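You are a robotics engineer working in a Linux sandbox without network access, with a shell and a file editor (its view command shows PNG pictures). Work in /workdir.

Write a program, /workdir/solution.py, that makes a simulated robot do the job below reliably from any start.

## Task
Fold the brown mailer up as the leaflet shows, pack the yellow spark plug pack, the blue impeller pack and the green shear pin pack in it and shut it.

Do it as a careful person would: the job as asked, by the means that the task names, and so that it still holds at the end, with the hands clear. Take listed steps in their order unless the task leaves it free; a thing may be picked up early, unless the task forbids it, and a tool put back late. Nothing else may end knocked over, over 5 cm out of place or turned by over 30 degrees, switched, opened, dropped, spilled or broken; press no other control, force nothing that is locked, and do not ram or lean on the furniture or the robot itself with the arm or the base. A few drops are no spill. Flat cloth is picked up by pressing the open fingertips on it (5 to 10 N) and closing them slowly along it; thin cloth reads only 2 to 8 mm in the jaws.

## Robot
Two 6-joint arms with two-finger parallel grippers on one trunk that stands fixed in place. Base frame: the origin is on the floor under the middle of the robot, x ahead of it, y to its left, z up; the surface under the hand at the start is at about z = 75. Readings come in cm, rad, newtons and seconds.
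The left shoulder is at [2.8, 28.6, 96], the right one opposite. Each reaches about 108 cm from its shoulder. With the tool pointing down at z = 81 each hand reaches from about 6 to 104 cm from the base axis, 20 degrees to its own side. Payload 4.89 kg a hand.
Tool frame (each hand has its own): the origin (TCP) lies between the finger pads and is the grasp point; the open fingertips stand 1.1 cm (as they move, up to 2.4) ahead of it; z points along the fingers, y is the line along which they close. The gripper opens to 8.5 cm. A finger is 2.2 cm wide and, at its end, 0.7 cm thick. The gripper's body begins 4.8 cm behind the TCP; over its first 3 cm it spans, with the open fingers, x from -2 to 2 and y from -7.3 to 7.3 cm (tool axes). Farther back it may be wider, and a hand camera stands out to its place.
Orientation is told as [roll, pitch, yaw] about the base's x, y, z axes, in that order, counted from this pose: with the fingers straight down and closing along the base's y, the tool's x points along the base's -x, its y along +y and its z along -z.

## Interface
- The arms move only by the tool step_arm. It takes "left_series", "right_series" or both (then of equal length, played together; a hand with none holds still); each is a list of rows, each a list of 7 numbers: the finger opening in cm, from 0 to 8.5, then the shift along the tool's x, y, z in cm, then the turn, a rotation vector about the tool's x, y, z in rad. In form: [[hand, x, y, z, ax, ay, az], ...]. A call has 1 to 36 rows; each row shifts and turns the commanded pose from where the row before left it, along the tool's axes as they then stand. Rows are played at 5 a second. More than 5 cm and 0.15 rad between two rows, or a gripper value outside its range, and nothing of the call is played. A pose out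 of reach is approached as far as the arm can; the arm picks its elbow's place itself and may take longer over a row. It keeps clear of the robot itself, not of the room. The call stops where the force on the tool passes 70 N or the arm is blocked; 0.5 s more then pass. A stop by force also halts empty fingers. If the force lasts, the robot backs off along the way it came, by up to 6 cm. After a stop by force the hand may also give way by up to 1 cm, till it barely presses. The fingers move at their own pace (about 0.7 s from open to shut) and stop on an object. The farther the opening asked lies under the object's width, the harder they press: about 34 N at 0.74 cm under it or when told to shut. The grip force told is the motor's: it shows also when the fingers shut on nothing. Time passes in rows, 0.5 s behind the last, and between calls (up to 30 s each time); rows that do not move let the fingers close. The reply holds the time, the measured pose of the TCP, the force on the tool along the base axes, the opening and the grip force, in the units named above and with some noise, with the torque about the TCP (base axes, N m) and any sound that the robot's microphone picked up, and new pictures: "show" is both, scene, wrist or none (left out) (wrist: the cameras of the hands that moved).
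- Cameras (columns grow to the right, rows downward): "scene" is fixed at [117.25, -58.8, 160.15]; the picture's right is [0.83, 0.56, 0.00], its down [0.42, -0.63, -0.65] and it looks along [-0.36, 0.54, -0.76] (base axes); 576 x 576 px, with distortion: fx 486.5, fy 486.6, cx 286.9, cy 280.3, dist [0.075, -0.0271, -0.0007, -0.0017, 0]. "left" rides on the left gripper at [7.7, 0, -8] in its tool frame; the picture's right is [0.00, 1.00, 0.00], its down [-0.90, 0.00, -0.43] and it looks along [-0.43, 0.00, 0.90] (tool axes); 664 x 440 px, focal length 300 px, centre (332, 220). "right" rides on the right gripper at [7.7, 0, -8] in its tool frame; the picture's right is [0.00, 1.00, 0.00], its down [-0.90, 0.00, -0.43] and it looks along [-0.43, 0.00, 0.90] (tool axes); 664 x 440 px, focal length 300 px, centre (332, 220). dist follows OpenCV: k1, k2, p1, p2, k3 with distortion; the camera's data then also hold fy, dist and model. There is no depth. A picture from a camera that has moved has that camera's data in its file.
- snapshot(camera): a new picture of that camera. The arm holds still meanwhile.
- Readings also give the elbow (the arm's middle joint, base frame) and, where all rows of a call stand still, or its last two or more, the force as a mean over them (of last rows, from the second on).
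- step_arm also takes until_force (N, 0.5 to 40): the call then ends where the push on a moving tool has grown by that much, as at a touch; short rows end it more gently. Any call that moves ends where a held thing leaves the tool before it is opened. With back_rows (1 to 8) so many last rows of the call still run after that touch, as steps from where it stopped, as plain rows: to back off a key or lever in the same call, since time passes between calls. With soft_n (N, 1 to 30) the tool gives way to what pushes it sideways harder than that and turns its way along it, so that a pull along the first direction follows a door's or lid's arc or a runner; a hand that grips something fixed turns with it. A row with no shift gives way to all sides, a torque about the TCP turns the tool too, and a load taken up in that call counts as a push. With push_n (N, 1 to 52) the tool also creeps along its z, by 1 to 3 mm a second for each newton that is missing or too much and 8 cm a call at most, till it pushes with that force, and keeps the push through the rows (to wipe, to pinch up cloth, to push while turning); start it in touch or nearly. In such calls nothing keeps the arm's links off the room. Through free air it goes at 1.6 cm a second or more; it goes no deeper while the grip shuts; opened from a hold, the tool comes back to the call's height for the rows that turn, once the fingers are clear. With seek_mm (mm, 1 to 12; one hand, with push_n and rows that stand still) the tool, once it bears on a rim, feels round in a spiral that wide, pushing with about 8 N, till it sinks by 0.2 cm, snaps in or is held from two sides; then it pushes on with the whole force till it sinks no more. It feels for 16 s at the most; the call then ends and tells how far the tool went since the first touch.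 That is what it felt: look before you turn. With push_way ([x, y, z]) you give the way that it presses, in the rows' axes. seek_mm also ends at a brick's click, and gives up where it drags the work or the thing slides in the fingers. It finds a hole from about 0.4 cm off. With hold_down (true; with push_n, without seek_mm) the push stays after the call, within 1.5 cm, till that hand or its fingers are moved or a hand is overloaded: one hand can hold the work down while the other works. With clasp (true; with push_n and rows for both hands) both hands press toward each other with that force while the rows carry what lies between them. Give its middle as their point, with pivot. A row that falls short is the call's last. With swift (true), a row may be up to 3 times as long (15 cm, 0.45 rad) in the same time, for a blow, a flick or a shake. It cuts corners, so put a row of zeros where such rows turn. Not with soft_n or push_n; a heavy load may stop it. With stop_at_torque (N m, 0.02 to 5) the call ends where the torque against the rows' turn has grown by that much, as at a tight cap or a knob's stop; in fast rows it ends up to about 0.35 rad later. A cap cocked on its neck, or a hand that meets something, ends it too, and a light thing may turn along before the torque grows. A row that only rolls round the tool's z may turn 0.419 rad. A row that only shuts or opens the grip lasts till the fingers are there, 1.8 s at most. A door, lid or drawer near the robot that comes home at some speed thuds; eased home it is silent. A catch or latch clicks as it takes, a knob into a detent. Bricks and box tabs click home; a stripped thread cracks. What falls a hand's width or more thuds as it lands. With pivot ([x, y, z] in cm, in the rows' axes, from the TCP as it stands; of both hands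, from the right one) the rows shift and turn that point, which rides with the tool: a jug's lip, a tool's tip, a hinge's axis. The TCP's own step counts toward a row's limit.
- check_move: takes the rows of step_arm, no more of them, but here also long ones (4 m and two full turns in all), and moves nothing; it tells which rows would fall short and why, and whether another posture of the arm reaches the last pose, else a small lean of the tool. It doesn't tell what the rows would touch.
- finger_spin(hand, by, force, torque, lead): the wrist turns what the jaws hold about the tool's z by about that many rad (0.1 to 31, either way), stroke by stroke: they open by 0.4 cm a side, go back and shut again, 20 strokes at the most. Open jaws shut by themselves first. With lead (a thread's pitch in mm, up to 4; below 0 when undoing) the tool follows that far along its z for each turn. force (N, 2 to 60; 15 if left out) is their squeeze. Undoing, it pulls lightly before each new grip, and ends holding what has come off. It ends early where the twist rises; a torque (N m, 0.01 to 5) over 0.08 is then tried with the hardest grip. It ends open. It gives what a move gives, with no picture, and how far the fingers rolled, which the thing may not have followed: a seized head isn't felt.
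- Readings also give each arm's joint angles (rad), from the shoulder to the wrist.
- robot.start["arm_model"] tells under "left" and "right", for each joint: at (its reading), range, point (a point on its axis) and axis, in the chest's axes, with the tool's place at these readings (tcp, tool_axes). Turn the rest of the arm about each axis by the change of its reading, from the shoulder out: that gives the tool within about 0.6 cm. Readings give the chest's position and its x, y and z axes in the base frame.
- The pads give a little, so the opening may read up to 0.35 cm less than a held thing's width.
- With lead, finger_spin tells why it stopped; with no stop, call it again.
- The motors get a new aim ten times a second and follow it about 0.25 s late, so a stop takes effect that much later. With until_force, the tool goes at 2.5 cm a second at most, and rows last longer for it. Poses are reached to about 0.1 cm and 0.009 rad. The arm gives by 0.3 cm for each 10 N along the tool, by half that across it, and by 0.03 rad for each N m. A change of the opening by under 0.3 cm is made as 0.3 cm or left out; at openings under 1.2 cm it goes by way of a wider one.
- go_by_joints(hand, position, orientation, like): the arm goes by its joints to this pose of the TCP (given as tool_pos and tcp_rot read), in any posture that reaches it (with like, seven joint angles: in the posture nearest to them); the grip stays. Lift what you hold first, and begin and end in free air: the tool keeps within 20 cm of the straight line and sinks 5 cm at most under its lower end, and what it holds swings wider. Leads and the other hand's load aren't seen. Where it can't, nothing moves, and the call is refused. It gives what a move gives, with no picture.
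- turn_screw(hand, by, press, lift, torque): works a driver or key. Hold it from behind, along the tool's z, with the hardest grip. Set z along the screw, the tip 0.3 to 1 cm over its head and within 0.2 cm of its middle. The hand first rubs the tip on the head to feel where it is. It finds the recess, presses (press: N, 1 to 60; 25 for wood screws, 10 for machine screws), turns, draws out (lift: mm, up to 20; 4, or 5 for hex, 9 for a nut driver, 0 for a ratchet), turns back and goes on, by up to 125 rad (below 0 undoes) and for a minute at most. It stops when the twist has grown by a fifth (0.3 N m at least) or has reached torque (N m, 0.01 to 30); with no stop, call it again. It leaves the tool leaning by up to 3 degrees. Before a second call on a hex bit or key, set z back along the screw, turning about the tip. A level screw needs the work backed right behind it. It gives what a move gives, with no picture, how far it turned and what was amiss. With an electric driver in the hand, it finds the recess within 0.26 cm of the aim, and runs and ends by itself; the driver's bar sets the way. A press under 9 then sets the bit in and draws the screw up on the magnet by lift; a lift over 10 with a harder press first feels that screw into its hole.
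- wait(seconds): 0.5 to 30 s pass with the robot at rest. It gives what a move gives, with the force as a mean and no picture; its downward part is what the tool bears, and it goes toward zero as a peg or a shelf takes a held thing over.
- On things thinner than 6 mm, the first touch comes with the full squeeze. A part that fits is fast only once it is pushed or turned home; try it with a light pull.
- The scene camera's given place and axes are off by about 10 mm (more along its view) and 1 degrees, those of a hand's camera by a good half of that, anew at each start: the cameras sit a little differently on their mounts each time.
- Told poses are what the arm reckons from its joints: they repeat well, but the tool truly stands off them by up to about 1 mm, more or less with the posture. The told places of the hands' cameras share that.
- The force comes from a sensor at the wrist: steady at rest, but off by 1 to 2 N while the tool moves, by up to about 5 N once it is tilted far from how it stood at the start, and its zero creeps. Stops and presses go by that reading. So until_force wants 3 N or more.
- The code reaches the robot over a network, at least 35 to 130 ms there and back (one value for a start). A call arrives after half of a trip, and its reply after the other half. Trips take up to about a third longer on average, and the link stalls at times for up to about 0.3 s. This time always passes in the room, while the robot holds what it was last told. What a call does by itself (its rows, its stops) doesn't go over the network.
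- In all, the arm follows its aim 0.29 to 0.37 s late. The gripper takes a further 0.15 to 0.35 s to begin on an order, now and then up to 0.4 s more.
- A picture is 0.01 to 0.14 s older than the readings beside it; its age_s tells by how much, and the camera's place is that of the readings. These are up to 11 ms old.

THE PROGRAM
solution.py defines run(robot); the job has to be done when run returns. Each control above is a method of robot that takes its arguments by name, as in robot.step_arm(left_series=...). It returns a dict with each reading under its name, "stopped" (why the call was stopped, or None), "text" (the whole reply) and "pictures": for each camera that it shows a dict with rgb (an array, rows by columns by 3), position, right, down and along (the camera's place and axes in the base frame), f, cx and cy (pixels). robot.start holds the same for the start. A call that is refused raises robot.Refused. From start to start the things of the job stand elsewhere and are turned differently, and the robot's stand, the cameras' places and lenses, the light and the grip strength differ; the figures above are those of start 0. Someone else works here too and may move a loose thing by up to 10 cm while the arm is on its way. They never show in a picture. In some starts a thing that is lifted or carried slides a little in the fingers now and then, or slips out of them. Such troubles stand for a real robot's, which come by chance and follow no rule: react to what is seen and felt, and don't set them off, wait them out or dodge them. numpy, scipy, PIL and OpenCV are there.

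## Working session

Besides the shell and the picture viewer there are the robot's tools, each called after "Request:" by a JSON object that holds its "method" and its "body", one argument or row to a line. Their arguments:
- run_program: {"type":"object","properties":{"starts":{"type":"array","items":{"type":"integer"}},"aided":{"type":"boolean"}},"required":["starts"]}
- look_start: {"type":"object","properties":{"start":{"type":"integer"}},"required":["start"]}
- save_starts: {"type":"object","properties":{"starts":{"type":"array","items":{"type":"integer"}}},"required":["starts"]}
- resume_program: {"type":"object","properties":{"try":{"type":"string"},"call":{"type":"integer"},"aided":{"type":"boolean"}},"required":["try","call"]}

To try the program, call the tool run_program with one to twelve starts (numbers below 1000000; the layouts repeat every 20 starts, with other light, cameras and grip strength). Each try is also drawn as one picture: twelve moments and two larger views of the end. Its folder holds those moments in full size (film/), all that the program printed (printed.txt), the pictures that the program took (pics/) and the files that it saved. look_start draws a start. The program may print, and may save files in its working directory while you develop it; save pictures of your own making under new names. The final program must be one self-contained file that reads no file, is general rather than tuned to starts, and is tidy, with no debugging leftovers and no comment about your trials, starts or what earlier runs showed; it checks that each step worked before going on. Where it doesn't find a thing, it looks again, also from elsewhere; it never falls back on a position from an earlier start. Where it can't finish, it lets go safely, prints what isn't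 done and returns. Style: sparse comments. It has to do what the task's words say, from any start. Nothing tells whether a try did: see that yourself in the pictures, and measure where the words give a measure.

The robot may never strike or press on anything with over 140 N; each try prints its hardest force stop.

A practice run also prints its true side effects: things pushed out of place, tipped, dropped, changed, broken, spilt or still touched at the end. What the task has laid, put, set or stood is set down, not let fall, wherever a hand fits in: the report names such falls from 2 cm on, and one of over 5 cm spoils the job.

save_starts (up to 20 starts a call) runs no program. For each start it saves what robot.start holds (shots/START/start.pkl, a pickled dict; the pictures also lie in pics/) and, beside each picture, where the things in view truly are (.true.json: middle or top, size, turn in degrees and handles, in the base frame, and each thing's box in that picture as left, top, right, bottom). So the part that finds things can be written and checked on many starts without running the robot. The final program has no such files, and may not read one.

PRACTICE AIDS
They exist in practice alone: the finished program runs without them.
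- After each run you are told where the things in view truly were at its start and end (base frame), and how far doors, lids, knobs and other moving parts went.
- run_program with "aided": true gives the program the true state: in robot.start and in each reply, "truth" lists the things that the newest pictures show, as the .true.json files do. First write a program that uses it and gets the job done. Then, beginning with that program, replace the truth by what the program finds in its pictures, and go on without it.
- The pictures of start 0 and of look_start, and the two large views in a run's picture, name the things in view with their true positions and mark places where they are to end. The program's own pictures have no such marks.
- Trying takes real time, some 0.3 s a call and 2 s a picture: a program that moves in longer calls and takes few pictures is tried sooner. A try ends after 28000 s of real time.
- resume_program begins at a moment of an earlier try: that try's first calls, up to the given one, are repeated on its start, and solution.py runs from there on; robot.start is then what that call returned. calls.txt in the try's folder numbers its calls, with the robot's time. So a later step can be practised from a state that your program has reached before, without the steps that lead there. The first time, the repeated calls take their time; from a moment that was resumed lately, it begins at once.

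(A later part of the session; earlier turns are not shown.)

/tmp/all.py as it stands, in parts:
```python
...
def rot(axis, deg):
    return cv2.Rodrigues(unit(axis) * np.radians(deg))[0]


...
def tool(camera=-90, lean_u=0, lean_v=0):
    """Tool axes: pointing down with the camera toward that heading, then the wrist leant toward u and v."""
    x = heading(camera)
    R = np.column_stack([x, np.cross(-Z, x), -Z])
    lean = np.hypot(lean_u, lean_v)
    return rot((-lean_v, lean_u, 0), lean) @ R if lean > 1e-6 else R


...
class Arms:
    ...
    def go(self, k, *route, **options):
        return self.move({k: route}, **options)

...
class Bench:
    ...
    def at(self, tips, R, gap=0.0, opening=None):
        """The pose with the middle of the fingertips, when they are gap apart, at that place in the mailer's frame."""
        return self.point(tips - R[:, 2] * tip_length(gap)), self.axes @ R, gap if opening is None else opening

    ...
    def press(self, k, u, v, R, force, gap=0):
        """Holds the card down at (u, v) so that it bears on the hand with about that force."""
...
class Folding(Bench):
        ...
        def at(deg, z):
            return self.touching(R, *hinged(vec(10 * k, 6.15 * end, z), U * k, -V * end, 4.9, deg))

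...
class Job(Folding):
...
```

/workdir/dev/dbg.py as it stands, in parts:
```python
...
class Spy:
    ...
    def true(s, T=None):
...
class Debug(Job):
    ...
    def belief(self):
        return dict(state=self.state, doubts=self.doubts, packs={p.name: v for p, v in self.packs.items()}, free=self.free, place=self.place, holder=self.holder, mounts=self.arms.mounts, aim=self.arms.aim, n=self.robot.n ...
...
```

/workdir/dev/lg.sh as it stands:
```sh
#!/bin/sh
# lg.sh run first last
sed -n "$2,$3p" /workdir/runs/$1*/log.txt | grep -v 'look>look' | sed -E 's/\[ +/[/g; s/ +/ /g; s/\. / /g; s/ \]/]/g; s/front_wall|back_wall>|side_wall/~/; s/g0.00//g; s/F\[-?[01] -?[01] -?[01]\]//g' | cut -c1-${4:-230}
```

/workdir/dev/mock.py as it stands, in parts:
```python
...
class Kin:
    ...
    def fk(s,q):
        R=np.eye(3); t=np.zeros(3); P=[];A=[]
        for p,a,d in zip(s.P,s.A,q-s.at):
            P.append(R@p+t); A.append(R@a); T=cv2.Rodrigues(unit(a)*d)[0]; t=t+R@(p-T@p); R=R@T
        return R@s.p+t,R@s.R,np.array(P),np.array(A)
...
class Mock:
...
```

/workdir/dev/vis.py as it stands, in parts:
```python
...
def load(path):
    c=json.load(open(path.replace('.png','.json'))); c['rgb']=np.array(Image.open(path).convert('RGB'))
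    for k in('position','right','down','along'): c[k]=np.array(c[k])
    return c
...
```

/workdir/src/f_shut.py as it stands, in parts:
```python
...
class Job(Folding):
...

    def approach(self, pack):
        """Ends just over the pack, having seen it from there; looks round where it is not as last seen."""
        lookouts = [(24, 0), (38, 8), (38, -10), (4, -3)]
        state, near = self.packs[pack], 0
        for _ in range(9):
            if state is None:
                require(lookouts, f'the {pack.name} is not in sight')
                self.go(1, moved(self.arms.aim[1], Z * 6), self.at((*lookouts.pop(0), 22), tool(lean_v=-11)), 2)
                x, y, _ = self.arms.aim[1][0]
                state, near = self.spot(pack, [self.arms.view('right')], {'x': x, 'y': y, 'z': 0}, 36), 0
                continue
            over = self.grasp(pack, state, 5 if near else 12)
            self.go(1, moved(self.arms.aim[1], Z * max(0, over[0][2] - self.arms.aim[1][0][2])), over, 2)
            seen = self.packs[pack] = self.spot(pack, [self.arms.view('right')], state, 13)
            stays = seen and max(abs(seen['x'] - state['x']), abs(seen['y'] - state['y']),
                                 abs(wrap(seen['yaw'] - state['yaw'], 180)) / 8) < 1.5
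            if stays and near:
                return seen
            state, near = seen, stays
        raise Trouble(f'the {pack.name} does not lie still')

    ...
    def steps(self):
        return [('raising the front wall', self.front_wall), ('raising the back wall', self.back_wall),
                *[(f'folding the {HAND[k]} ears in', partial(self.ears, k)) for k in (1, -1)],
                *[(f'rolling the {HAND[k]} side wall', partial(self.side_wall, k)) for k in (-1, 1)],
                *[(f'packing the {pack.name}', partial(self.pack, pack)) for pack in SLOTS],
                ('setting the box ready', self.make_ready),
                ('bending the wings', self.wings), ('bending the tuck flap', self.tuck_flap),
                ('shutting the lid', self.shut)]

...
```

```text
truly, at the start (base frame, cm): brown mailer middle [54.2, 7.0, 75.1], turned -53.0 degrees; yellow spark plug pack middle [51.6, -21.2, 77.1], turned 81.0 degrees; brown mailer inside top [54.5, 7.2, 75.3], turned -53.0 degrees; blue impeller pack middle [58.5, -22.3, 77.2], turned 81.0 degrees; green shear pin pack middle [66.4, -23.6, 76.9], turned 81.0 degrees; brown mailer left back ear middle [53.8, 22.6, 75.1], turned to 0.0 degrees (shut 90.0, open 0.0); brown mailer left outer wall middle [46.0, 17.7, 75.1], turned to 0.0 degrees (shut 90.0, open 0.0); brown mailer left wall top middle [43.9, 20.5, 75.1], turned to 0.0 degrees (shut 90.0, open 0.0); brown mailer back wall middle [61.6, 12.6, 75.1], turned to -0.0 degrees (shut 90.0, open 0.0); brown mailer left inner wall middle [41.9, 23.2, 75.1], turned to 0.0 degrees (shut 90.0, open 0.0); brown mailer left lid wing middle [62.0, 27.3, 75.1], turned to 0.0 degrees (shut 90.0, open 0.0); brown mailer left front ear middle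 [39.2, 11.6, 75.1], turned to -0.0 degrees (shut 90.0, open 0.0); brown mailer lid middle [68.9, 18.1, 75.1], turned to -0.0 degrees (shut 90.0, open 0.0); brown mailer front wall middle [46.8, 1.4, 75.1], turned to 0.0 degrees (shut 90.0, open 0.0); brown mailer right back ear middle [69.2, 2.3, 75.1], turned to 0.0 degrees (shut 90.0, open 0.0); brown mailer tuck flap middle [75.9, 23.4, 75.1], turned to -0.0 degrees (shut 90.0, open 0.0)
truly, at the end (base frame, cm): brown mailer right wall top middle [58.6, 4.5, 81.5], turned to 87.7 degrees (shut 90.0, open 0.0); brown mailer left wall top middle [64.4, 23.7, 81.5], turned to 80.2 degrees (shut 90.0, open 0.0); brown mailer right outer wall middle [58.5, 4.2, 78.3], turned to 89.6 degrees (shut 90.0, open 0.0); brown mailer left outer wall middle [64.4, 24.0, 78.3], turned to 89.6 degrees (shut 90.0, open 0.0); brown mailer right lid wing middle [58.8, 5.3, 79.0], turned to 89.0 degrees (shut 90.0, open 0.0); brown mailer right inner wall middle [58.7, 4.9, 78.4], turned to 91.7 degrees (shut 90.0, open 0.0); brown mailer left lid wing middle [64.1, 23.0, 79.0], turned to 89.0 degrees (shut 90.0, open 0.0); brown mailer left inner wall middle [64.2, 23.4, 78.5], turned to 99.0 degrees (shut 90.0, open 0.0); spares board middle [60.0, -22.6, 75.4], turned 81.0 degrees; brown mailer lid middle [61.5, 14.1, 81.3], turned to 90.0 degrees (shut 90.0, open 0.0); brown mailer tuck flap middle [55.8, 15.8, 78.4], turned to 89.6 degrees (shut 90.0, open 0.0); brown mailer front wall middle [55.5, 15.9, 78.3], turned to 89.1 degrees (shut 90.0, open 0.0); brown mailer back wall middle [67.3, 12.4, 78.3], turned to 91.2 degrees (shut 90.0, open 0.0)
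truly, parts that move: brown mailer left back ear turns from 90 (shut) to 0 (open) degrees: 0 at the start, -30.8 to 147.6 on the way, 89.6 at the end; brown mailer left outer wall turns from 90 (shut) to 0 (open) degrees: 0 at the start, 0 to 90.4 on the way, 89.6 at the end; brown mailer left wall top turns from 90 (shut) to 0 (open) degrees: 0 at the start, -0.5 to 93.3 on the way, 80.2 at the end; brown mailer back wall turns from 90 (shut) to 0 (open) degrees: -0 at the start, -0 to 91.2 on the way, 91.2 at the end; brown mailer left inner wall turns from 90 (shut) to 0 (open) degrees: 0 at the start, 0 to 110.9 on the way, 99 at the end; brown mailer left lid wing turns from 90 (shut) to 0 (open) degrees: 0 at the start, 0 to 90 on the way, 89 at the end; brown mailer left front ear turns from 90 (shut) to 0 (open) degrees: -0 at the start, -21.6 to 149.9 on the way, 89.5 at the end; brown mailer lid turns from 90 (shut) to 0 (open) degrees: -0 at the start, -0 to 90 on the way, 90 at the end
survey [(270, 0.89), (291, 0.93), (290, 0.93)] [-0.05 -0.06  0.18] [ 0.26  0.12 -0.44 -0.83  0.18  0.52] [-0.06  0.42 -0.28 -0.18 -0.3   0.04]
== 0 raising the front wall after call 9 t=12
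== 1 raising the back wall after call 37 t=66
== 2 folding the right ears in after call 72 t=144
== 3 folding the left ears in after call 90 t=190
== 4 rolling the left side wall after call 109 t=240
== 5 rolling the right side wall after call 133 t=282
== 6 packing the green shear pin pack after call 163 t=336
== 7 packing the yellow spark plug pack after call 186 t=375
== 8 packing the blue impeller pack after call 205 t=407
== 9 setting the box ready after call 223 t=435
== 10 bending the wings after call 237 t=455
== 11 bending the tuck flap after call 252 t=485
== 12 shutting the lid after call 262 t=513
end {'front': 89.1, 'back': 91.2, 'lid': 90.0, 'flap': 89.6, 'RfrontE': 89.5, 'RbackE': 89.6, 'Rwing': 89.0, 'Router': 89.6, 'Rtop': 87.7, 'Rinner': 91.7, 'LfrontE': 89.5, 'LbackE': 89.6, 'Lwing': 89.0, 'Louter': 89.6, 'Ltop': 80.2, 'Linner': 99.0, 'x': np.float64(61.5), 'y': np.float64(14.1), 'yaw': np.float64(-106.8)}
```

```bash
cd /workdir; for s in 22 23 28 32; do echo "--- $s"; grep -n "== 5" runs/053_start$s/log.txt | cut -d: -f1 | { read n; dev/lg.sh 053_start$s $((n+8)) $((n+27)) 170 | sed '/TROUBLE/q' | sed -E 's/stopped in row ([0-9]+).*/STOP \1/'; }; done
```

```text
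--- 22
153 319s ~>slide L[-4.53 -6.18 2.92]g0.29 | x=52.9 y=19.2 
154 321s ~ R[15.89 -2.17 18.07] | 
 look 156 [(117, 0.88)] {'x': 0.18, 'y': -0.22, 'yaw': -0.2}
157 324s ~ R[25.89 -0.14 11.98] | 
158 326s ~>tilt L[-5.18 -6.28 4.11]F[1 1 -2]g0.29 | y=19.4 
160 328s ~ R[21.44 -0.15 1.96]F[0 1 3] | 
161 330s ~>lower L[-4.52 -6.28 2.96]g0.29 | Router=14 Rtop=7 Rinner=6 y=19.2 
162 332s ~ R[11.28 -0.23 10.42]F[0 2 1] | RbackE=89 Router=82 
 look 164 [(86, 1.0), (86, 1.0), (85, 1.0)] {'x': 0.16, 'y': 0.04, 'yaw': -0.3}
165 338s ~ R[8.57 0.16 5.85]F[29 2 24]g7.63 L[-4.87 -6.4 2.93]F[-22 -3 -4]g0.32 | RfrontE=117 RbackE=117 Router=91 Rtop=83 Rinner=-140 y=19.9 yaw=-88.9 
166 341s ~ R[9.21 0.24 5.21]F[3 -1 7]g5.88 | RfrontE=107 RbackE=107 Rtop=79 Rinner=-104 x=53.1 y=20.2 STOP 16
TROUBLE STOP 16
--- 23
142 295s ~>slide L[-4.45 -6.16 2.86]F[-1 -1 2]g0.29 | x=53.0 y=18.2 
143 296s ~ R[15.9 -1.99 18.02] | 
 look 145 [(117, 0.85)] {'x': 0.07, 'y': -0.0, 'yaw': -0.4}
146 299s ~ R[25.9 0.01 12.03] | 
147 301s ~>tilt L[-4.97 -6.17 4.11]F[-1 -1 2]g0.29 | y=18.4 
149 303s ~ R[21.45 0.01 1.88] | 
150 304s ~>lower L[-4.32 -6.15 2.96]F[-2 -1 2]g0.31 | Router=13 Rtop=7 Rinner=6 y=18.2 
151 307s ~ R[11.3 -0.02 10.32]F[2 0 -1] | RbackE=89 Router=83 
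 look 153 [(85, 1.0), (84, 1.0), (85, 0.99)] {'x': 0.09, 'y': 0.24, 'yaw': 0.1}
154 312s ~ R[8.61 0.39 5.96]F[29 4 25]g7.64 L[-4.59 -6.37 2.86]F[-24 -5 -4]g0.31 | RfrontE=117 RbackE=117 Router=91 Rtop=85 Rinner=-140 y=19.0 yaw=-88.3 
155 316s ~ R[9.13 0.39 5.12]F[22 -5 61]g5.72 L[-4.66 -6.34 2.87]F[-23 -2 -5]g0.31 | Rtop=97 Rinner=-109 
156 319s ~>lock R[9.41 0.23 5.06]F[4 -1 53]g5.12 L[-4.63 -6.26 2.98]F[-19 -1 -2]g0.31 | RfrontE=111 RbackE=112 x=53.1 
157 320s ~>lock R[9.83 1.59 5.56]F[7 4 6]g4.99 L[-4.73 -6.09 2.88]F[-8 -4 0]g0.29 | RbackE=111 Rtop=80 Rinner=-100 yaw=-90.0 STOP 5
TROUBLE STOP 5
--- 28
210 368s ~>slide L[-4.33 -6.13 2.79]g0.29 | y=29.0 
211 369s ~ R[16.03 -2.04 18] | x=53.0 
 look 213 [(123, 0.85)] {'Ltop': -4.5, 'Linner': 4.2, 'x': 0.06, 'y': -0.08, 'yaw': -0.3}
214 372s ~ R[26.04 -0.13 12]F[-2 2 0] | 
215 374s ~>tilt L[-4.97 -6.26 3.98]F[-1 -2 1]g0.29 | y=29.3 
217 376s ~ R[21.53 -0.07 1.85] | x=53.1 
218 377s ~>lower L[-4.35 -6.21 2.83]F[-1 -2 2]g0.29 | Router=13 Rtop=7 Rinner=6 y=29.1 
219 380s ~ R[11.47 -0.09 10.33] | RbackE=89 Router=81 
 look 221 [(85, 1.0), (86, 1.0), (86, 1.0)] {'Ltop': -4.4, 'Linner': 4.2, 'x': 0.07, 'y': 0.14, 'yaw': 0.2}
222 384s ~ R[8.58 0.25 5.78]F[28 4 22]g7.60 L[-4.89 -6.26 2.8]F[-24 -6 -5]g0.32 | RfrontE=117 RbackE=117 Router=91 Rtop=82 Rinner=-140 x=53.3 y=30.0 yaw=-105.0 
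223 389s ~ R[8.97 0.25 5.1]F[19 0 58]g5.40 L[-4.87 -6.3 2.86]F[-23 -5 -3]g0.32 | RfrontE=118 Rtop=98 Rinner=-111 
224 390s ~>lock R[9.34 0.25 5.03]F[0 5 48]g5.32 L[-4.8 -6.25 2.99]F[-20 -5 1]g0.32 | RfrontE=116 Rinner=-113 
225 392s ~>lock R[9.94 1.36 5.51]F[5 0 5]g5.17 L[-4.94 -6.38 2.92]F[-7 -4 1]g0.29 | RfrontE=109 RbackE=120 Rtop=73 Rinner=-98 x=53.1 y=30.1 yaw=-106.3 STOP 5
TROUBLE STOP 5
--- 32
143 313s ~>slide L[-4.42 -6.12 2.87]g0.28 | x=53.1 y=27.1 
144 315s ~ R[16 -2.03 18.04] | 
 look 146 [(108, 0.88)] {'Ltop': -4.2, 'x': 0.13, 'y': -0.06, 'yaw': -0.3}
147 318s ~ R[26.07 0.01 12.05]F[-1 -1 -3] | 
148 320s ~>tilt L[-5.05 -6.3 4.05]g0.28 | y=27.3 
150 322s ~ R[21.56 0.02 1.99]F[-1 -1 -3] | 
151 324s ~>lower R[21.57 0 1.97]F[0 -1 -4] L[-4.43 -6.29 2.95]g0.28 | Router=13 Rtop=7 Rinner=6 y=27.1 
152 327s ~ R[11.39 0.04 10.33]F[1 0 -4] | RfrontE=89 Router=82 
 look 154 [(83, 1.0), (83, 1.0), (84, 1.0)] {'x': 0.12, 'y': 0.05, 'yaw': -0.1}
155 332s ~ R[8.55 0.31 5.52]F[26 4 11]g8.04 L[-4.88 -6.32 2.92]F[-23 -3 -4]g0.32 | RfrontE=117 RbackE=117 Router=91 Rtop=48 Rinner=-114 x=53.2 y=27.9 yaw=-94.0 
156 336s ~ R[9.29 0.39 4.81]F[25 1 44]g7.36 L[-5.11 -6.35 2.94]F[-29 -2 -4]g0.32 | RbackE=120 Rtop=97 Rinner=-120 y=28.1 
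157 338s ~>lock R[9.69 0.32 4.74]F[7 2 34]g7.24 L[-4.92 -6.29 2.99]F[-20 0 -2]g0.32 | RfrontE=115 RbackE=118 y=27.9 
158 339s ~>lock R[10.12 0.43 5.4]F[4 4 6]g7.08 L[-4.96 -5.98 2.96]F[-4 -1 -1]g0.32 | Rtop=86 x=53.5 y=27.6 yaw=-96.9 STOP 6
TROUBLE STOP 6
```

```bash
cd /workdir && f() { sed -E 's/stopped in row ([0-9]+) \((.)[a-z]+ hand\): (.{20}).*/STOP \1 \2 \3/; s/pack>//; s/approach/app/'; }; n=$(grep -n "== 7" runs/053_start19/log.txt | cut -d: -f1); dev/lg.sh 053_start19 $((n+9)) $((n+23)) 170 | f; for s in 19 21 22 23 25 26 27 35 37; do echo "-- $s"; n=$(grep -n "== 9\|^end" runs/053_start$s/log.txt | head -1| cut -d: -f1); head -$n runs/053_start$s/log.txt | grep "spot.*true" | grep -E "array\(\[ *-?[0-9]\." | tail -3 | sed -E 's/ +/ /g; s/\[\(.*\)\] \[/[/; s/array//; s/.true., //' | cut -c1-110; done
```

```text
 look 209 [(119, 1.0)] {'x': 0.11, 'y': -0.14, 'yaw': -0.1}
210 413s pack R[3.86 0.33 3.2]g2.59 | 
211 416s pack R[3.84 0.34 0.88]F[1 1 2]g2.59 | STOP 9 r the force on the too
212 417s set_gap R[3.84 0.33 0.93]F[2 1 1]g3.29 | 
213 422s pack R[3.93 0.31 1]F[2 -1 0] | 
214 424s pack R[0.04 -1.09 13.98]F[2 -1 1]g6.07 | 
 look 216 [(157, 1.0)] {'Ltop': -5.4, 'Linner': 5.0, 'x': 0.09, 'y': -0.17, 'yaw': 0.1}
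 spot 216 green [(65, 1.0), (65, 1.0), (64, 1.0), (6, 0.15), (64, 1.0)] [-0 -0.13 -0.03 -0.09] ('true', array([-6.27, 0.29, 1.3]), -89, 0)
 spot 216 yello [(25, 0.62), (27, 0.77), (26, 0.81), (0, 0.0), (27, 0.73)] [0.11 -0.31 0.01 3.06] ('true', array([7.03, 0.26, 1.5]), 89, 0)
217 427s pack R[20.05 -3.04 13.98]g6.07 | 
TROUBLE the yellow spark plug pack does not lie in the mailer
218 428s withdraw>relax R[20.09 -3.15 14.55]g8.07 | 
219 withdraw>reaches check every row is in reach
-- 19
 spot 241 yello [ 0.05 -0.3 -0.02 -0.36] (([7.07, 0.3 , 1.5 ]), 89, 0)
 spot 243 yello [ 0.13 -0.22 -0.03 -0.54] (([7.07, 0.3 , 1.5 ]), 89, 0)
 spot 245 yello [ 0.36 -0.16 0.01 0.52] (([7.07, 0.3 , 1.5 ]), 89, 0)
-- 21
 spot 243 green [ 0. 0.13 -0.02 -0.22] (([-6.25, 0.32, 1.3 ]), -89, 0)
 spot 243 yello [ 0. 0.18 -0.01 -1.45] (([7.05, 0.43, 1.5 ]), -90, 0)
 spot 243 blue [-0.14 0.12 0.02 0.33] (([0.85, 0.23, 1.6 ]), -90, 0)
-- 22
 spot 226 green [ 0.11 -0.09 -0.04 0.1 ] (([-6.14, 0.13, 1.3 ]), -89, 0)
 spot 245 green [ 0.12 -0.11 -0.03 0.26] (([-6.18, 0.14, 1.3 ]), -89, 0)
 spot 245 yello [ 0.11 -0.15 0.01 -0.35] (([7.02, 0.21, 1.5 ]), 89, 0)
-- 23
 spot 256 green [-0. 0.1 -0.01 -0.31] (([-6.28, 0.21, 1.3 ]), -89, 0)
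 spot 256 yello [ 0.13 0.06 -0.02 0.16] (([7.02, 0.29, 1.5 ]), 88, 0)
 spot 256 blue [-0.01 0.08 0.03 -0.63] (([0.82, 0.2 , 1.6 ]), 90, 0)
-- 25
 spot 236 green [ 0.01 -0.04 -0.03 -0.06] (([-6.32, 0.28, 1.3 ]), -89, 0)
 spot 236 yello [ 0.09 -0.06 0.03 -0.3 ] (([7.08, 0.4 , 1.5 ]), 90, 0)
 spot 236 blue [-0.08 -0.02 0.01 0.56] (([0.78, 0.64, 1.6 ]), 90, 0)
-- 26
 spot 242 yello [ 0.22 -0.35 -0.04 -1.28] (([6.93, 0.12, 1.5 ]), 89, 0)
 spot 244 yello [ 0. -0.41 -0.02 -0.04] (([6.93, 0.12, 1.5 ]), 89, 0)
 spot 246 yello [ 0.75 -0.42 -0.03 0.76] (([6.93, 0.12, 1.5 ]), 89, 0)
-- 27
 spot 266 green [ 0. 0.2 -0.02 0.29] (([-6.25, 0.12, 1.3 ]), -89, 0)
 spot 266 yello [ 0.1 0.1 -0.03 -0.44] (([6.95, 0.01, 1.5 ]), 89, 0)
 spot 266 blue [ 0.08 0.17 0.03 -0.27] (([0.75, 0.02, 1.6 ]), 90, 0)
-- 35
 spot 234 green [ 0.11 -0.07 -0. 0.03] (([-6.31, 0.03, 1.3 ]), -89, 0)
 spot 234 yello [ 0.18 -0.12 0.01 -0.3 ] (([6.99, 0.21, 1.5 ]), 89, 0)
 spot 234 blue [ 0.07 -0. 0.02 -0.65] (([0.89, 0.02, 1.6 ]), -89, 0)
-- 37
 spot 222 green [-0.04 -0.07 -0.06 -0.28] (([-6.19, 0.34, 1.3 ]), -89, 0)
 spot 222 yello [-0.12 -0.22 0.03 1.31] (([7.11, 0.41, 1.5 ]), 90, 0)
 spot 222 blue [-0.09 -0.13 0.02 -0.15] (([0.81, 0.32, 1.6 ]), 90, 0)
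```

```bash
cd /workdir && cat > dev/l.sh <<'E'
#!/bin/sh
# l.sh run pattern from to [width]
n=$(grep -n "$2" /workdir/runs/$1/log.txt | head -1 | cut -d: -f1)
/workdir/dev/lg.sh $1 $((n+$3)) $((n+$4)) 400 | sed -E 's/stopped in row ([0-9]+) \((.)[a-z]+ hand\): (.{24})[^;]*(; the commanded pose is now the measured one)?/STOP \1 \2 \3/; s/pack>//; s/approach/app/; s/array//; s/.true., //; s/hardest press.*//; s/check every row is in reach/ok/' | cut -c1-${5:-170}
E
chmod +x dev/l.sh; dev/l.sh 053_start22 "== 8" 1 22; echo; dev/l.sh 053_start31 "== 6" 4 22;
```

```text
247 483s app R[36.44 0.02 13.17]g6.79 | 
 spot 248 blue [(36, 0.6), (27, 0.44), (42, 0.67), (34, 0.56), (43, 0.66)] [0.05 0.58 0.02 88.96] (([28.22, -0.54, 2.1]), -2, 18)
249 486s app R[27.62 -0.53 12.98]g6.79 | 
 spot 250 blue [(32, 0.67), (31, 0.56), (41, 0.8), (21, 0.45), (42, 0.82)] [0.38 -0.22 0.01 3.93] (([28.22, -0.54, 2.1]), -2, 18)
251 490s app R[28.44 -0.13 12.96]g6.79 | 
 spot 252 blue [(43, 0.78), (50, 0.93), (42, 0.78), (51, 0.91), (52, 0.96)] [0.03 0.08 -0 89.46] (([28.22, -0.54, 2.1]), -2, 18)
253 494s app R[28.09 -0.53 12.95]g6.79 | 
 spot 254 blue [(28, 0.57), (41, 0.79), (18, 0.4), (27, 0.55), (42, 0.84)] [0.4 -0.23 -0 4.17] (([28.22, -0.54, 2.1]), -2, 18)
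255 498s app R[28.45 -0.13 12.95]g6.79 | 
 spot 256 blue [(42, 0.79), (43, 0.78), (50, 0.93), (49, 0.86), (51, 0.94)] [0.03 0.06 -0 89.21] (([28.22, -0.54, 2.1]), -2, 18)
257 502s app R[28.11 -0.56 13.01]g6.79 | 
 spot 258 blue [(28, 0.55), (27, 0.57), (21, 0.47), (35, 0.69), (35, 0.69)] [0.52 -0.27 0.01 -84.94] (([28.22, -0.54, 2.1]), -2, 18)
259 504s app R[28.5 -0.16 5.91]g6.79 | 
 spot 260 blue [(31, 0.76), (29, 0.62), (11, 0.26), (29, 0.63), (29, 0.74)] [0.57 -0.19 -0.01 -82.24] (([28.22, -0.54, 2.1]), -2, 18)
261 505s pack R[28.45 -0.11 4.45]g6.79 | 
262 508s pack R[28.41 -0.17 1.04]F[0 1 3]g6.84 | 
263 509s set_gap R[28.47 -0.09 1.08]F[2 0 10]g6.04 | 
TROUBLE the blue impeller pack is not in the fingers
264 511s withdraw R[28.37 -0.07 4.77]g6.00 | 
265 515s withdraw R[28.37 -0.03 1.1]g6.00 | STOP 15 r the force on the tool ch; the commanded pose now lies on the row's line, as far along as the tool got
266 516s withdraw>relax R[28.39 -0.14 1.69]g8.00 | 
267 withdraw>reaches ok

198 386s pack R[26.01 -3.99 20.05] L[-25.91 -3.89 19.95] | 
199 390s app R[41.84 7.25 13.75]g5.63 | 
 spot 200 green [(63, 0.98), (63, 0.98), (63, 0.98), (7, 0.16), (64, 1.0)] [-0.06 -0.03 0.01 -0.45] (([41.7, 7.3, 1.9]), -1, 0)
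201 392s app R[41.78 7.16 6.79]g5.63 | 
 spot 202 green [(60, 1.0), (60, 1.0), (60, 1.0), (1, 0.02), (60, 1.0)] [-0.08 -0 -0.03 -0.61] (([41.7, 7.3, 1.9]), -1, 0)
203 393s pack R[41.78 7.15 5.23]g5.63 | 
204 395s pack R[41.78 7.17 1.7]g5.63 | 
205 396s set_gap R[41.73 7.17 1.47]g4.19 | 
206 400s pack R[19.95 -2 5.54]g4.19 | 
 look 209 [(120, 0.99)] {'x': 0.02, 'y': -0.05, 'yaw': 0.0}
210 403s pack R[9.91 0.36 8.96]g3.33 | STOP 5 r the held thing left the 
TROUBLE STOP 5 r the held thing left the 
211 404s withdraw>relax R[9.87 0.31 9.23]g5.31 | 
212 withdraw>reaches ok
213 406s withdraw R[9.89 -1.21 19.96]g5.31 | 
214 407s withdraw>relax L[-26.06 -3.82 19.94] | 
215 409s withdraw R[26 -3.98 20] L[-25.97 -3.99 20.02] | 
```

```bash
cd /workdir && dev/l.sh 053_start31 "== 6" 23 75 | grep -v "withdraw\|look " ; echo; dev/l.sh 053_start21 "== 8" 6 24 | grep -v "withdraw"; echo; dev/l.sh 053_start27 "== 7" 1 14| grep -v "withdraw"; grep "spot.*blue" runs/053_start22/log.txt | head -1 | cut -c1-200
```

```text
219 414s app R[41.55 7.18 13.72]g5.60 | 
 spot 220 green [(0, 0.0), (0, 0.0), (0, 0.0), (0, 0.0), (0, 0.0)] None (([17.62, 0.39, 1]), 90, 0)
221 418s app R[24 -0.06 22] | 
 spot 222 green [(61, 0.95), (61, 0.95), (61, 0.95), (8, 0.14), (61, 0.95)] [-0.01 -0.03 -0.03 -0.32] (([17.62, 0.39, 1]), 90, 0)
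223 420s app R[17.6 0.28 12.84]g5.57 | 
 spot 224 green [(67, 1.0), (66, 1.0), (66, 1.0), (9, 0.2), (66, 1.0)] [-0.05 -0.06 -0.02 -0.55] (([17.62, 0.39, 1]), 90, 0)
225 422s app R[17.58 0.24 5.86]g5.57 | 
 spot 226 green [(62, 0.95), (61, 0.95), (63, 0.97), (5, 0.11), (62, 0.95)] [-0.08 -0.08 -0.03 -0.35] (([17.62, 0.39, 1]), 90, 0)
227 425s pack R[25.9 -4.11 20.01] | 
228 428s grip L[-16.04 -6.32 13.97]g4.00 | 
231 430s grip L[-6.87 -6.32 9.98]g4.00 | 
232 432s grip>clasp L[-4.52 -6.17 3.01]g4.00 | 
233 434s grip>clasp>set_gap L[-4.47 -6.18 2.84]g0.29 | yaw=-89.4 
234 435s slide L[-4.52 -6.15 2.84]g0.29 | y=21.3 
TROUBLE the green shear pin pack lay too near the box
243 447s app R[23.94 -0.08 22.04] | 
 spot 244 green [(66, 1.0), (66, 0.99), (66, 1.0), (10, 0.2), (66, 1.0)] [-0.02 -0.02 -0.01 -0.36] (([21.02, 0.22, 1]), 89, 0)
245 449s app R[20.99 0.1 12.89]g5.63 | 
 spot 246 green [(63, 0.95), (63, 0.97), (63, 0.95), (6, 0.13), (63, 0.95)] [-0.06 -0.06 -0 -0.49] (([21.02, 0.22, 1]), 89, 0)
247 451s app R[20.99 0.02 5.85]g5.63 | 
 spot 248 green [(62, 0.95), (63, 0.97), (54, 0.83), (6, 0.13), (62, 0.95)] [-0.07 -0.08 -0.02 -0.35] (([21.02, 0.22, 1]), 89, 0)
249 452s pack R[21.02 -0 4.38]g5.63 | 
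250 454s pack R[21.05 -0.01 0.84]g5.63 | 
251 456s set_gap R[21.05 0.03 0.6]g4.19 | 
252 457s pack R[19.97 -2.08 5.53]g4.19 | 
256 460s pack R[9.81 0.1 8.97]g3.33 | STOP 5 r the held thing left the 
TROUBLE STOP 5 r the held thing left the 
end {'front': 89.9, 'back': 89.3, 'lid': 0.4, 'flap': 0.0, 'RfrontE': 89.6, 'RbackE': 89.5, 'Rwing': 1.1, 'Router': 89.6, 'Rtop': 80.6, 'Rinner': 98.7, 'LfrontE': 89.5, '

214 395s pack R[36.36 -2.35 1.72]g6.79 | 
215 397s set_gap R[36.31 -2.34 1.42]F[-1 0 3]g5.31 | 
216 400s pack R[21.34 -2.03 5.35]g4.61 | STOP 14 r the held thing left the 
TROUBLE STOP 14 r the held thing left the 
 look 224 [(167, 0.99)] {'x': 0.1, 'y': 0.08, 'yaw': 0.1}
225 411s app R[36.38 -2.4 13.73]g6.87 | 
 spot 226 blue [(29, 0.47), (30, 0.45), (30, 0.47), (25, 0.4), (53, 0.84)] [-0.02 0.12 -0.07 -3.06] (([25.57, -2.44, 1.3]), -61, 0)
227 414s app R[25.5 -2.53 12.88]g6.87 | 
 spot 228 blue [(49, 0.92), (48, 0.86), (49, 0.94), (49, 0.94), (50, 0.96)] [0.01 0.05 -0.04 1.05] (([25.57, -2.44, 1.3]), -61, 0)
229 416s app R[25.6 -2.49 5.9]g6.87 | 
 spot 230 blue [(46, 0.75), (35, 0.59), (19, 0.37), (49, 0.86), (48, 0.84)] [0.05 0.1 -0.11 0.58] (([25.57, -2.44, 1.3]), -61, 0)
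231 416s pack R[25.5 -2.5 4.34]F[0 2 -1]g6.87 | 
232 419s pack R[25.54 -2.48 1.06]F[1 0 6]g6.93 | 

217 421s app R[28.27 1.22 13.73]g4.03 | 
 spot 218 yello [(61, 0.9), (12, 0.57), (13, 0.72), (61, 0.88), (62, 0.91)] [-0.16 0.24 -0.06 0.45] (([28.37, 1.24, 2.1]), 4, 0)
219 423s app R[28.16 1.13 6.64]g4.03 | 
 spot 220 yello [(59, 0.89), (6, 0.35), (8, 0.5), (57, 0.89), (59, 0.89)] [-0.15 0.25 -0.08 0.37] (([28.37, 1.24, 2.1]), 4, 0)
221 424s pack R[28.15 1.1 5.1]g4.03 | 
222 426s pack R[28.18 1.22 2.99]F[0 0 2]g4.03 | STOP 7 r the force on the tool ch; the commanded pose now lies on the row's line, as far along as the tool got 
TROUBLE a finger landed on something
 look 230 [(166, 0.99)] {'x': 0.06, 'y': 0.11, 'yaw': -0.0}
   spot 9 blue  [(185, 0.8), (223, 0.94), (233, 0.94), (173, 0.76), (137, 0.59)] [ 0.49 -0.08 -0.68  0.95] ('true', array([35.32, -3.93,  2.2 ]), -17, 0)
```

```bash
cd /workdir && dev/l.sh 053_start28 "== 0" 1 50 150 | grep -v "withdraw\|look " | sed -E 's/L\[[^|]*\|/|/' | head -34
```

```text
10 ~>reaches check left hand would fall short: row 1, 2, 3, 4 (row 1: the arm would meet the robot's body; short by 1.7 cm and 0.07 rad; another postu
11 ~>reaches check left hand would fall short: row 2 (row 2: the arm would meet the other arm; short by 5.8 cm and 0.0 rad; another posture of the arm
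right hand would fall short: row 2 (row 2: the arm would meet the other arm; short by 5.2 cm and 0.0 rad; another posture of the arm reaches the 
12 ~>reaches check left hand would fall short: row 2, 3, 4 (row 2: the arm would meet the robot's body; short by 5.7 cm and 0.0 rad; another posture o
13 ~>reaches check left hand would fall short: row 2 (row 2: the arm would meet the other arm; short by 1.2 cm and 0.0 rad; another posture of the arm
right hand would fall short: row 2, 3 (row 2: the arm would meet the other arm; short by 1.5 cm and 0.0 rad; another posture of the arm reaches t
14 ~>reaches ok
15 17s ~ R[2.05 2 11.99] | 
19 20s ~>press R[-2.01 1.98 0.46] | 
20 22s ~>press R[-2.01 1.96 0.32]F[1 2 16] | 
21 23s ~>press R[-2.02 1.97 0.29]F[0 6 24] | 
22 25s ~ R[-2.02 1.96 0.29]F[0 6 24] | 
25 30s ~>prise R[-1.98 1.96 0.29]F[0 5 24] | 
26 31s ~>prise R[-1.98 1.96 0.29]F[0 5 24] | 
27 32s ~>prise R[-1.98 1.96 0.29]F[0 5 24] | 
28 33s ~>prise R[-1.98 1.95 0.29]F[0 5 24] | 
29 35s ~>prise R[-1.98 1.95 0.29]F[0 5 24] | 
30 36s ~>prise R[-1.98 1.95 0.29]F[0 6 24] | 
31 40s ~>prise R[-1.98 1.97 0.29]F[0 6 24] | front=5 
32 42s ~ R[-1.98 1.96 0.29]F[0 5 24] | 
35 46s ~>prise R[-1.98 1.97 0.29]F[0 5 24] | 
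36 47s ~>prise R[-1.98 1.97 0.29]F[0 5 24] | 
37 48s ~>prise R[-1.98 1.97 0.29]F[0 5 25] | 
38 49s ~>prise R[-1.98 1.97 0.29]F[0 5 24] | 
39 51s ~>prise R[-1.98 1.96 0.29]F[0 6 24] | 
40 52s ~>prise R[-1.98 1.98 0.29]F[0 6 24] | 
41 56s ~>prise R[-1.98 1.98 0.29]F[0 5 25] | front=18 
42 58s ~ R[-1.98 1.98 0.29]F[0 5 25] | 
45 62s ~ R[-1.96 1.97 0.43]F[0 -1 5] | front=23 x=53.1 STOP 13 r the force on the tool pa
TROUBLE STOP 13 r the force on the tool pa
56 ~>reaches check left hand would fall short: row 1, 2, 3, 4 (row 1: the arm would meet the robot's body; short by 1.2 cm and 0.017 rad; another post
57 ~>reaches check left hand would fall short: row 2 (row 2: the arm would meet the other arm; short by 5.0 cm and 0.0 rad; another posture of the arm
right hand would fall short: row 2 (row 2: the arm would meet the other arm; short by 3.8 cm and 0.0 rad; another posture of the arm reaches the 
```

```bash
cd /workdir && grep -E "^(45|7[0-9]|9[0-9]|10[0-3]) " runs/053_start28/log.txt | sed -E 's/\[ +/[/g; s/ +/ /g; s/\. / /g; s/front_wall//' | grep -v "look\|withdraw" | cut -c1-200 | head -16; dev/l.sh 053_start27 "== 7" 17 21; dev/l.sh 053_start27 "== 4" 11 13; for s in 19 21 22 23 25 26 27 28 31 32 35 37; do echo -n "$s: "; grep -E "prise" runs/053_start$s/log.txt | grep -E " 5\.[0-9]+\]" | sed -E 's/.*\| ?//; s/^$/-/' | tr '\n' ',' ; grep -c "reaches" runs/053_start$s/log.txt; done
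```

```text
45 62s  R[-1.96 1.97 0.43]F[0 -1 5]g0.00 L[-4.43 -12.5 0.62]F[-1 -1 2]g0.00 | front=23 x=53.1 stopped in row 13 (right hand): the force on the tool passed its limit at 70 N (the readings are from afte
71 90s  R[-1.88 2.05 0.45]F[-2 1 3]g0.11 L[-4.42 -12.74 0.64]F[-1 -1 1]g0.00 | x=53.5 stopped in row 13 (right hand): the force on the tool passed its limit at 70 N (the readings are from after the st
91 109s >press R[-2.03 2.08 0.39]F[0 1 4]g0.00 | 
92 111s >press R[-2.02 2.07 0.3 ]F[3 1 20]g0.00 | 
93 112s >press R[-2.03 2.07 0.3 ]F[1 7 27]g0.00 | 
94 113s  R[-2.03 2.07 0.3 ]F[0 7 27]g0.00 L[-10.02 -12.05 17.96]F[0 0 0]g0.00 | 
97 121s  R[-2.03 2.05 0.29]F[1 7 27]g0.00 L[-4.48 -2.41 3.39]F[2 -12 9]g0.00 | front=142 RfrontE=-13 LfrontE=-13 x=53.6 
98 130s >wait R[-2.04 2.06 0.29]F[1 7 27]g0.00 L[-4.5 -2.32 3.31]F[1 -10 7]g0.00 | RfrontE=-18 LfrontE=-18 yaw=-105.2 
99 134s  R[-2.04 2.05 0.3 ]F[1 4 28]g0.00 L[-9.96 -12.02 18.01]F[0 0 0]g0.00 | front=84 RfrontE=-6 LfrontE=-6 
102 137s >lift_off R[5.07 1.33 10.68]F[-1 1 0]g0.00 | y=30.7 
103 139s  R[25.93 -3.94 19.87]F[-1 1 0]g0.00 | 
233 442s app R[28.03 1.06 6.49]g4.00 | 
 spot 234 yello [(55, 0.92), (0, 0.0), (0, 0.0), (0, 0.0), (52, 0.76)] [-0.12 0.24 -0.06 0.22] (([28.31, 1.26, 2.1]), 4, 0)
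235 443s pack R[28.01 1.05 5]g4.00 | 
236 445s pack R[28.09 1.05 1.5]g4.00 | 
237 447s set_gap R[28.06 1.06 1.34]g2.60 | 
 look 123 [(87, 0.98), (87, 0.99), (87, 0.99)] {'x': 0.04, 'y': -0.11, 'yaw': 0.0}
124 259s ~ R[4.75 -6.24 2.98]F[4 -1 2]g0.31 L[-10.08 0.54 7.31]F[-5 -1 7]g7.64 | LbackE=85 Louter=58 y=29.0 yaw=-100.4 STOP 13 l the force on the tool pa 
TROUBLE STOP 13 l the force on the tool pa
19: -,front=17 ,3
21: front=16 ,3
22: -,5
23: front=16 ,3
25: -,front=16 ,1
26: front=3 ,front=18 ,3
27: front=16 ,7
28: front=5 ,27
31: front=16 ,6
32: front=16 ,5
35: front=17 ,1
37: front=16 ,1
```

```bash
cd /workdir && for s in 19 26 25; do echo "-- $s"; grep -E "s side_wall>lock " runs/053_start$s/log.txt | sed -E 's/\[ +/[/g; s/ +/ /g; s/\. / /g; s/side_wall>lock//; s/[RL]\[-?[345]\.[^g]*g0\.[0-9]+//; s/stopped in row.*/STOP/; s/[xy]=[0-9.]+//g' | grep -v " 10\.[0-9]*\]\| 9\.[0-9]*\]" | cut -c1-120 | tail -13; done
```

```text
-- 19
133 284s  L[-10.05 -0.01 2.26]F[-1 -1 0]g2.29 | back=82 LfrontE=93 Ltop=65 Linner=103 
134 285s  L[-10.03 0.84 2.31]F[-1 0 -1]g2.00 | LbackE=91 Linner=107 STOP
135 288s  L[-10.32 1.54 2.1 ]F[3 -2 2]g0.93 | LfrontE=90 LbackE=90 Ltop=63 Linner=117 
136 291s  L[-10.32 1.55 1.63]F[-3 -3 21]g0.93 | Ltop=65 Linner=115 
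137 292s  L[-10.31 1.39 1.4 ]F[6 -3 18]g1.37 | Ltop=69 Linner=108 
138 294s  L[-10.31 1.39 1.37]F[0 -2 17]g0.93 | Ltop=73 
139 296s  L[-10.33 1.37 1.17]F[5 -3 24]g1.29 | back=87 Ltop=87 Linner=92 heard: click, click
167 344s  R[9.9 0.03 2.35]F[-2 0 3]g2.37 | Rtop=80 Rinner=87 
168 348s  R[10.27 1.48 2.27]F[-5 -3 6]g0.96  | Rtop=77 Rinner=104  
169 351s  R[10.22 1.55 1.43]F[3 -2 14]g0.96  | Rtop=81 Rinner=99 heard: click, click
-- 26
135 279s  L[-10 -0.01 2.18]F[-3 0 1]g2.03 | LfrontE=93 LbackE=91 Ltop=73 Linner=98 hardest press of base, trunk or arm s
136 283s  L[-10.32 1.49 2.02]F[3 -3 -1]g0.93 | LfrontE=90 LbackE=90 Ltop=70 Linner=110  hardest press of base, trunk or 
137 285s  L[-10.3 1.5 1.49]F[-1 -3 14]g0.96 | Ltop=76 Linner=104 hardest press of base, trunk or arm so far: 62 N
138 287s  L[-10.33 1.43 1.29]F[2 -5 12]g1.28 | back=87 Ltop=82 Linner=98 heard: click, click hardest press of base, trun
166 329s  R[9.83 0 2.35]F[-2 0 3]g2.41 | Rtop=82 Rinner=84 hardest press of base, trunk or arm so far: 62 N
167 334s  R[10.26 1.38 2.3 ]F[-5 -1 5]g0.96  | Rtop=75 Rinner=105  hardest press of base, trunk or arm so far: 62 N
168 336s  R[10.22 1.42 1.37]F[1 1 11]g0.96 | Rtop=80 Rinner=100 heard: click, click hardest press of base, trunk or arm 
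-- 25
133 275s  L[-10.03 -0.02 2.3 ]F[0 0 1]g2.16 | back=82 Ltop=64 Linner=106 
134 276s  L[-9.96 0.85 2.3 ]F[1 -1 0]g2.04 | LbackE=91 Ltop=62 Linner=109 STOP
135 279s  L[-10.32 1.49 1.97]F[5 -2 0]g0.92 | Linner=118 
136 282s  L[-10.28 1.5 1.76]F[-2 -5 24]g0.92 | Ltop=65 Linner=115 
137 283s  L[-10.29 1.33 1.37]F[4 -5 18]g1.36 | Ltop=69 Linner=108 
138 285s  L[-10.24 1.35 1.39]F[1 -4 18]g1.05 | back=83 Linner=110 
139 287s  L[-10.29 1.35 1.35]F[4 -3 27]g1.28 | 
140 289s   L[-10.26 1.32 1.26]F[0 -6 26]g0.92 | Ltop=77 Linner=104 
141 290s   L[-10.26 1.33 1.15]F[5 -2 29]g1.28 | back=87 LbackE=90 Ltop=90 Linner=91 heard: click, click
169 336s  R[9.83 0.04 2.36]F[-1 0 4]g2.48 | RfrontE=92 RbackE=92 Rtop=83 Rinner=82 
170 340s  R[10.2 1.54 2.44]F[-3 -2 10]g0.97 | RfrontE=90 RbackE=90 Rtop=79 Rinner=101 
171 342s  R[10.17 1.61 1.48]F[2 -1 15]g0.97 | Rtop=81 Rinner=100 heard: click, click
174 346s  R[10.02 0.02 10 ]F[-1 0 0]g2.48 | 
```

```bash
cd /workdir && grep -H "leant\|struck\|thud" runs/053_start*/log.txt | sed -E 's/\[ +/[/g; s/ +/ /g; s/\. / /g; s/runs.053_//; s/.log.txt//' | cut -c1-260 | head -12; dev/l.sh 053_start26 "== 1" 1 12 220
```

```text
start26:92 174s ears>ear R[6.2 -2.66 2.16]F[2 0 -2]g0.00 | RfrontE=148 the right forearm leant on something, up to 30 N
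start26:93 181s ears>ear>wait | the right forearm leant on something, up to 32 N hardest press of base, trunk or arm so far: 32 N
start26:94 184s ears>ear R[19.02 -0.15 5.57]F[0 -1 -2]g0.00 | back=80 RfrontE=87 the right forearm leant on something, up to 63 N hardest press of base, trunk or arm so far: 62 N
start26:95 189s ears>ear R[6.21 2.63 2.31]F[1 -1 -2]g0.00 | back=84 RbackE=148 the right forearm leant on something, up to 37 N hardest press of base, trunk or arm so far: 62 N
start26:96 196s ears>ear>wait | back=82 the right forearm leant on something, up to 37 N hardest press of base, trunk or arm so far: 62 N
start26:97 199s ears>ear R[19.05 0.04 5.42]F[0 0 -2]g0.00 | back=79 RbackE=87 the right forearm leant on something, up to 61 N hardest press of base, trunk or arm so far: 62 N
start27:87 174s ears>ear R[6.18 2.79 2.01]F[-1 -2 1]g0.00 | back=83 RbackE=150 the right forearm leant on something, up to 24 N
start27:88 181s ears>ear>wait | back=80 the right forearm leant on something, up to 24 N
start27:89 184s ears>ear R[18.88 0.04 5.98]F[-3 -1 1]g0.00 | RbackE=88 the right forearm leant on something, up to 32 N hardest press of base, trunk or arm so far: 31 N
start28:116 158s back_wall R[6.02 26.41 0.91]F[-1 1 0]g0.00 | yaw=-105.4 the right forearm leant on something, up to 20 N
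start28:117 160s back_wall>lower L[-4.61 -6.21 2.83]F[-2 -1 1]g0.32 | front=96 back=2 lid=2 Louter=1 the right forearm leant on something, up to 21 N
start28:118 161s back_wall>release>set_gap L[-4.56 -6.18 2.98]F[-1 -1 1]g3.48 | front=84 y=37.1 the right forearm leant on something, up to 20 N
48 83s ~grip L[-16.03 -6.4 14.02]g4.00 | 
 look 50 [(225, 0.99)] {'x': -0.16, 'y': -0.04, 'yaw': -0.2}
51 85s ~grip L[-6.77 -6.35 10.05]g4.00 | 
52 87s ~grip>clasp L[-4.49 -6.21 3.04]g4.00 | 
53 89s ~grip>clasp>set_gap L[-4.43 -6.21 2.89]g0.29 | front=90 x=57.5 
54 93s ~slide L[-4.45 -6.19 2.86]g0.29 | x=55.9 y=43.0 yaw=-108.1 
55 96s back_wall R[26.01 -4.03 19.95] | 
 look 57 [(193, 0.95)] {'x': 0.06, 'y': -0.29, 'yaw': 0.2}
58 98s ~tilt L[-5.43 -6.26 5.24]F[-1 -1 -2]g0.29 | front=88 Louter=3 y=43.1 
60 103s back_wall R[6.06 26.14 0.78]F[1 -1 -2] | 
```

```bash
cd /workdir && python3 - <<'E'
import sys
sys.argv=['x','a','b']
exec(open('/workdir/dev/mock.py').read().split("if __name__")[0])
for s in (26,27,28,32,19):
    B=pickle.load(open(f'runs/053_start{s}/belief.pkl','rb'))[0]; print(s,np.array(B[2]['place']),[round(B[2]['state'][k]) for k in('x','y','yaw')])
def show(st,lab,p,R):
    r=Mock(4); job=r.job=Job(r); k=r.kin['right']; job.state.update(zip(('x','y','yaw'),st)); job.arms.go(1,job.at((20,0,18),tool()),job.at(p,R)); a,B,P,A=k.fk(k.q); print(st,lab,k.q,*[P[i].round() for i in (2,3,4,5)])
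for st in (54,38,-108),(54,30,-99),(53,27,-95),(53,22,-90),(53,38,-90),(53,30,-85):
    for end in -1,1: show(st,f'ear{end}',(7,2*end,1.2),rot(Z,-8*end)@tool(lean_u=55))
show((53,37,-105),'back',(6,26.2,.8),tool(lean_u=55)); show((56,43,-108),'back',(6,26.2,.8),tool(lean_u=55));show((52,22,-90),'back',(6,26.2,.8),tool(lean_u=55))
E
```

```text
26 [  56.     38.   -107.94] [56, 43, -107]
27 [ 54.    30.   -99.56] [46, 30, -98]
28 [  53.     29.   -106.17] [49, 37, -107]
32 [ 53.    27.   -95.26] [47, 28, -94]
19 [ 53.  24. -90.] [47, 24, -88]
(54, 38, -108) ear-1 [0.71 1.05 1.52 3.41 1.03 1.13] [ 33. -17. 117.] [49. -3. 84.] [41.  6. 84.] [48. 19. 86.]
(54, 38, -108) ear1 [0.74 1.06 1.52 3.51 1.27 1.35] [ 33. -16. 117.] [48. -2. 83.] [40.  7. 83.] [48. 18. 86.]
(54, 30, -99) ear-1 [0.56 0.97 1.7  3.32 0.81 0.85] [ 35. -23. 120.] [ 51. -13.  85.] [44. -3. 85.] [51. 10. 86.]
(54, 30, -99) ear1 [0.58 0.99 1.69 3.52 1.02 1.13] [ 35. -22. 119.] [ 50. -12.  84.] [43. -2. 84.] [51. 10. 86.]
(53, 27, -95) ear-1 [0.5  0.93 1.77 3.25 0.74 0.7 ] [ 35. -25. 122.] [ 50. -17.  86.] [44. -6. 86.] [51.  7. 86.]
(53, 27, -95) ear1 [0.52 0.96 1.76 3.5  0.93 1.02] [ 36. -24. 120.] [ 50. -16.  84.] [43. -5. 84.] [51.  7. 86.]
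(53, 22, -90) ear-1 [0.41 0.87 1.84 3.07 0.66 0.45] [ 35. -28. 124.] [ 51. -22.  88.] [ 45. -10.  88.] [53.  2. 86.]
(53, 22, -90) ear1 [0.42 0.92 1.84 3.41 0.81 0.83] [ 37. -27. 122.] [ 50. -21.  85.] [ 45. -10.  85.] [53.  2. 86.]
(53, 38, -90) ear-1 [0.63 1.05 1.43 3.08 0.76 0.75] [ 35. -20. 117.] [55. -6. 86.] [47.  5. 86.] [53. 18. 86.]
(53, 38, -90) ear1 [0.65 1.08 1.43 3.3  0.95 1.05] [ 36. -19. 116.] [54. -5. 84.] [46.  5. 84.] [53. 18. 86.]
(53, 30, -85) ear-1 [0.51 0.95 1.61 2.94 0.67 0.47] [ 36. -24. 121.] [ 55. -14.  88.] [48. -3. 88.] [55. 10. 86.]
(53, 30, -85) ear1 [0.52 1.   1.61 3.27 0.81 0.85] [ 37. -24. 119.] [ 54. -14.  85.] [48. -3. 85.] [55. 10. 86.]
(53, 37, -105) back [0.44 1.26 0.99 3.   0.89 0.97] [ 42. -24. 109.] [ 70. -11.  84.] [64.  0. 84.] [73. 11. 85.]
(56, 43, -108) back [0.49 1.38 0.74 2.91 0.97 1.07] [ 43. -22. 104.] [72. -6. 84.] [66.  5. 84.] [75. 16. 85.]
(52, 22, -90) back [0.3  1.2  1.04 2.63 0.67 0.49] [ 44. -30. 111.] [ 73. -21.  87.] [69. -9. 87.] [78.  2. 85.]
```

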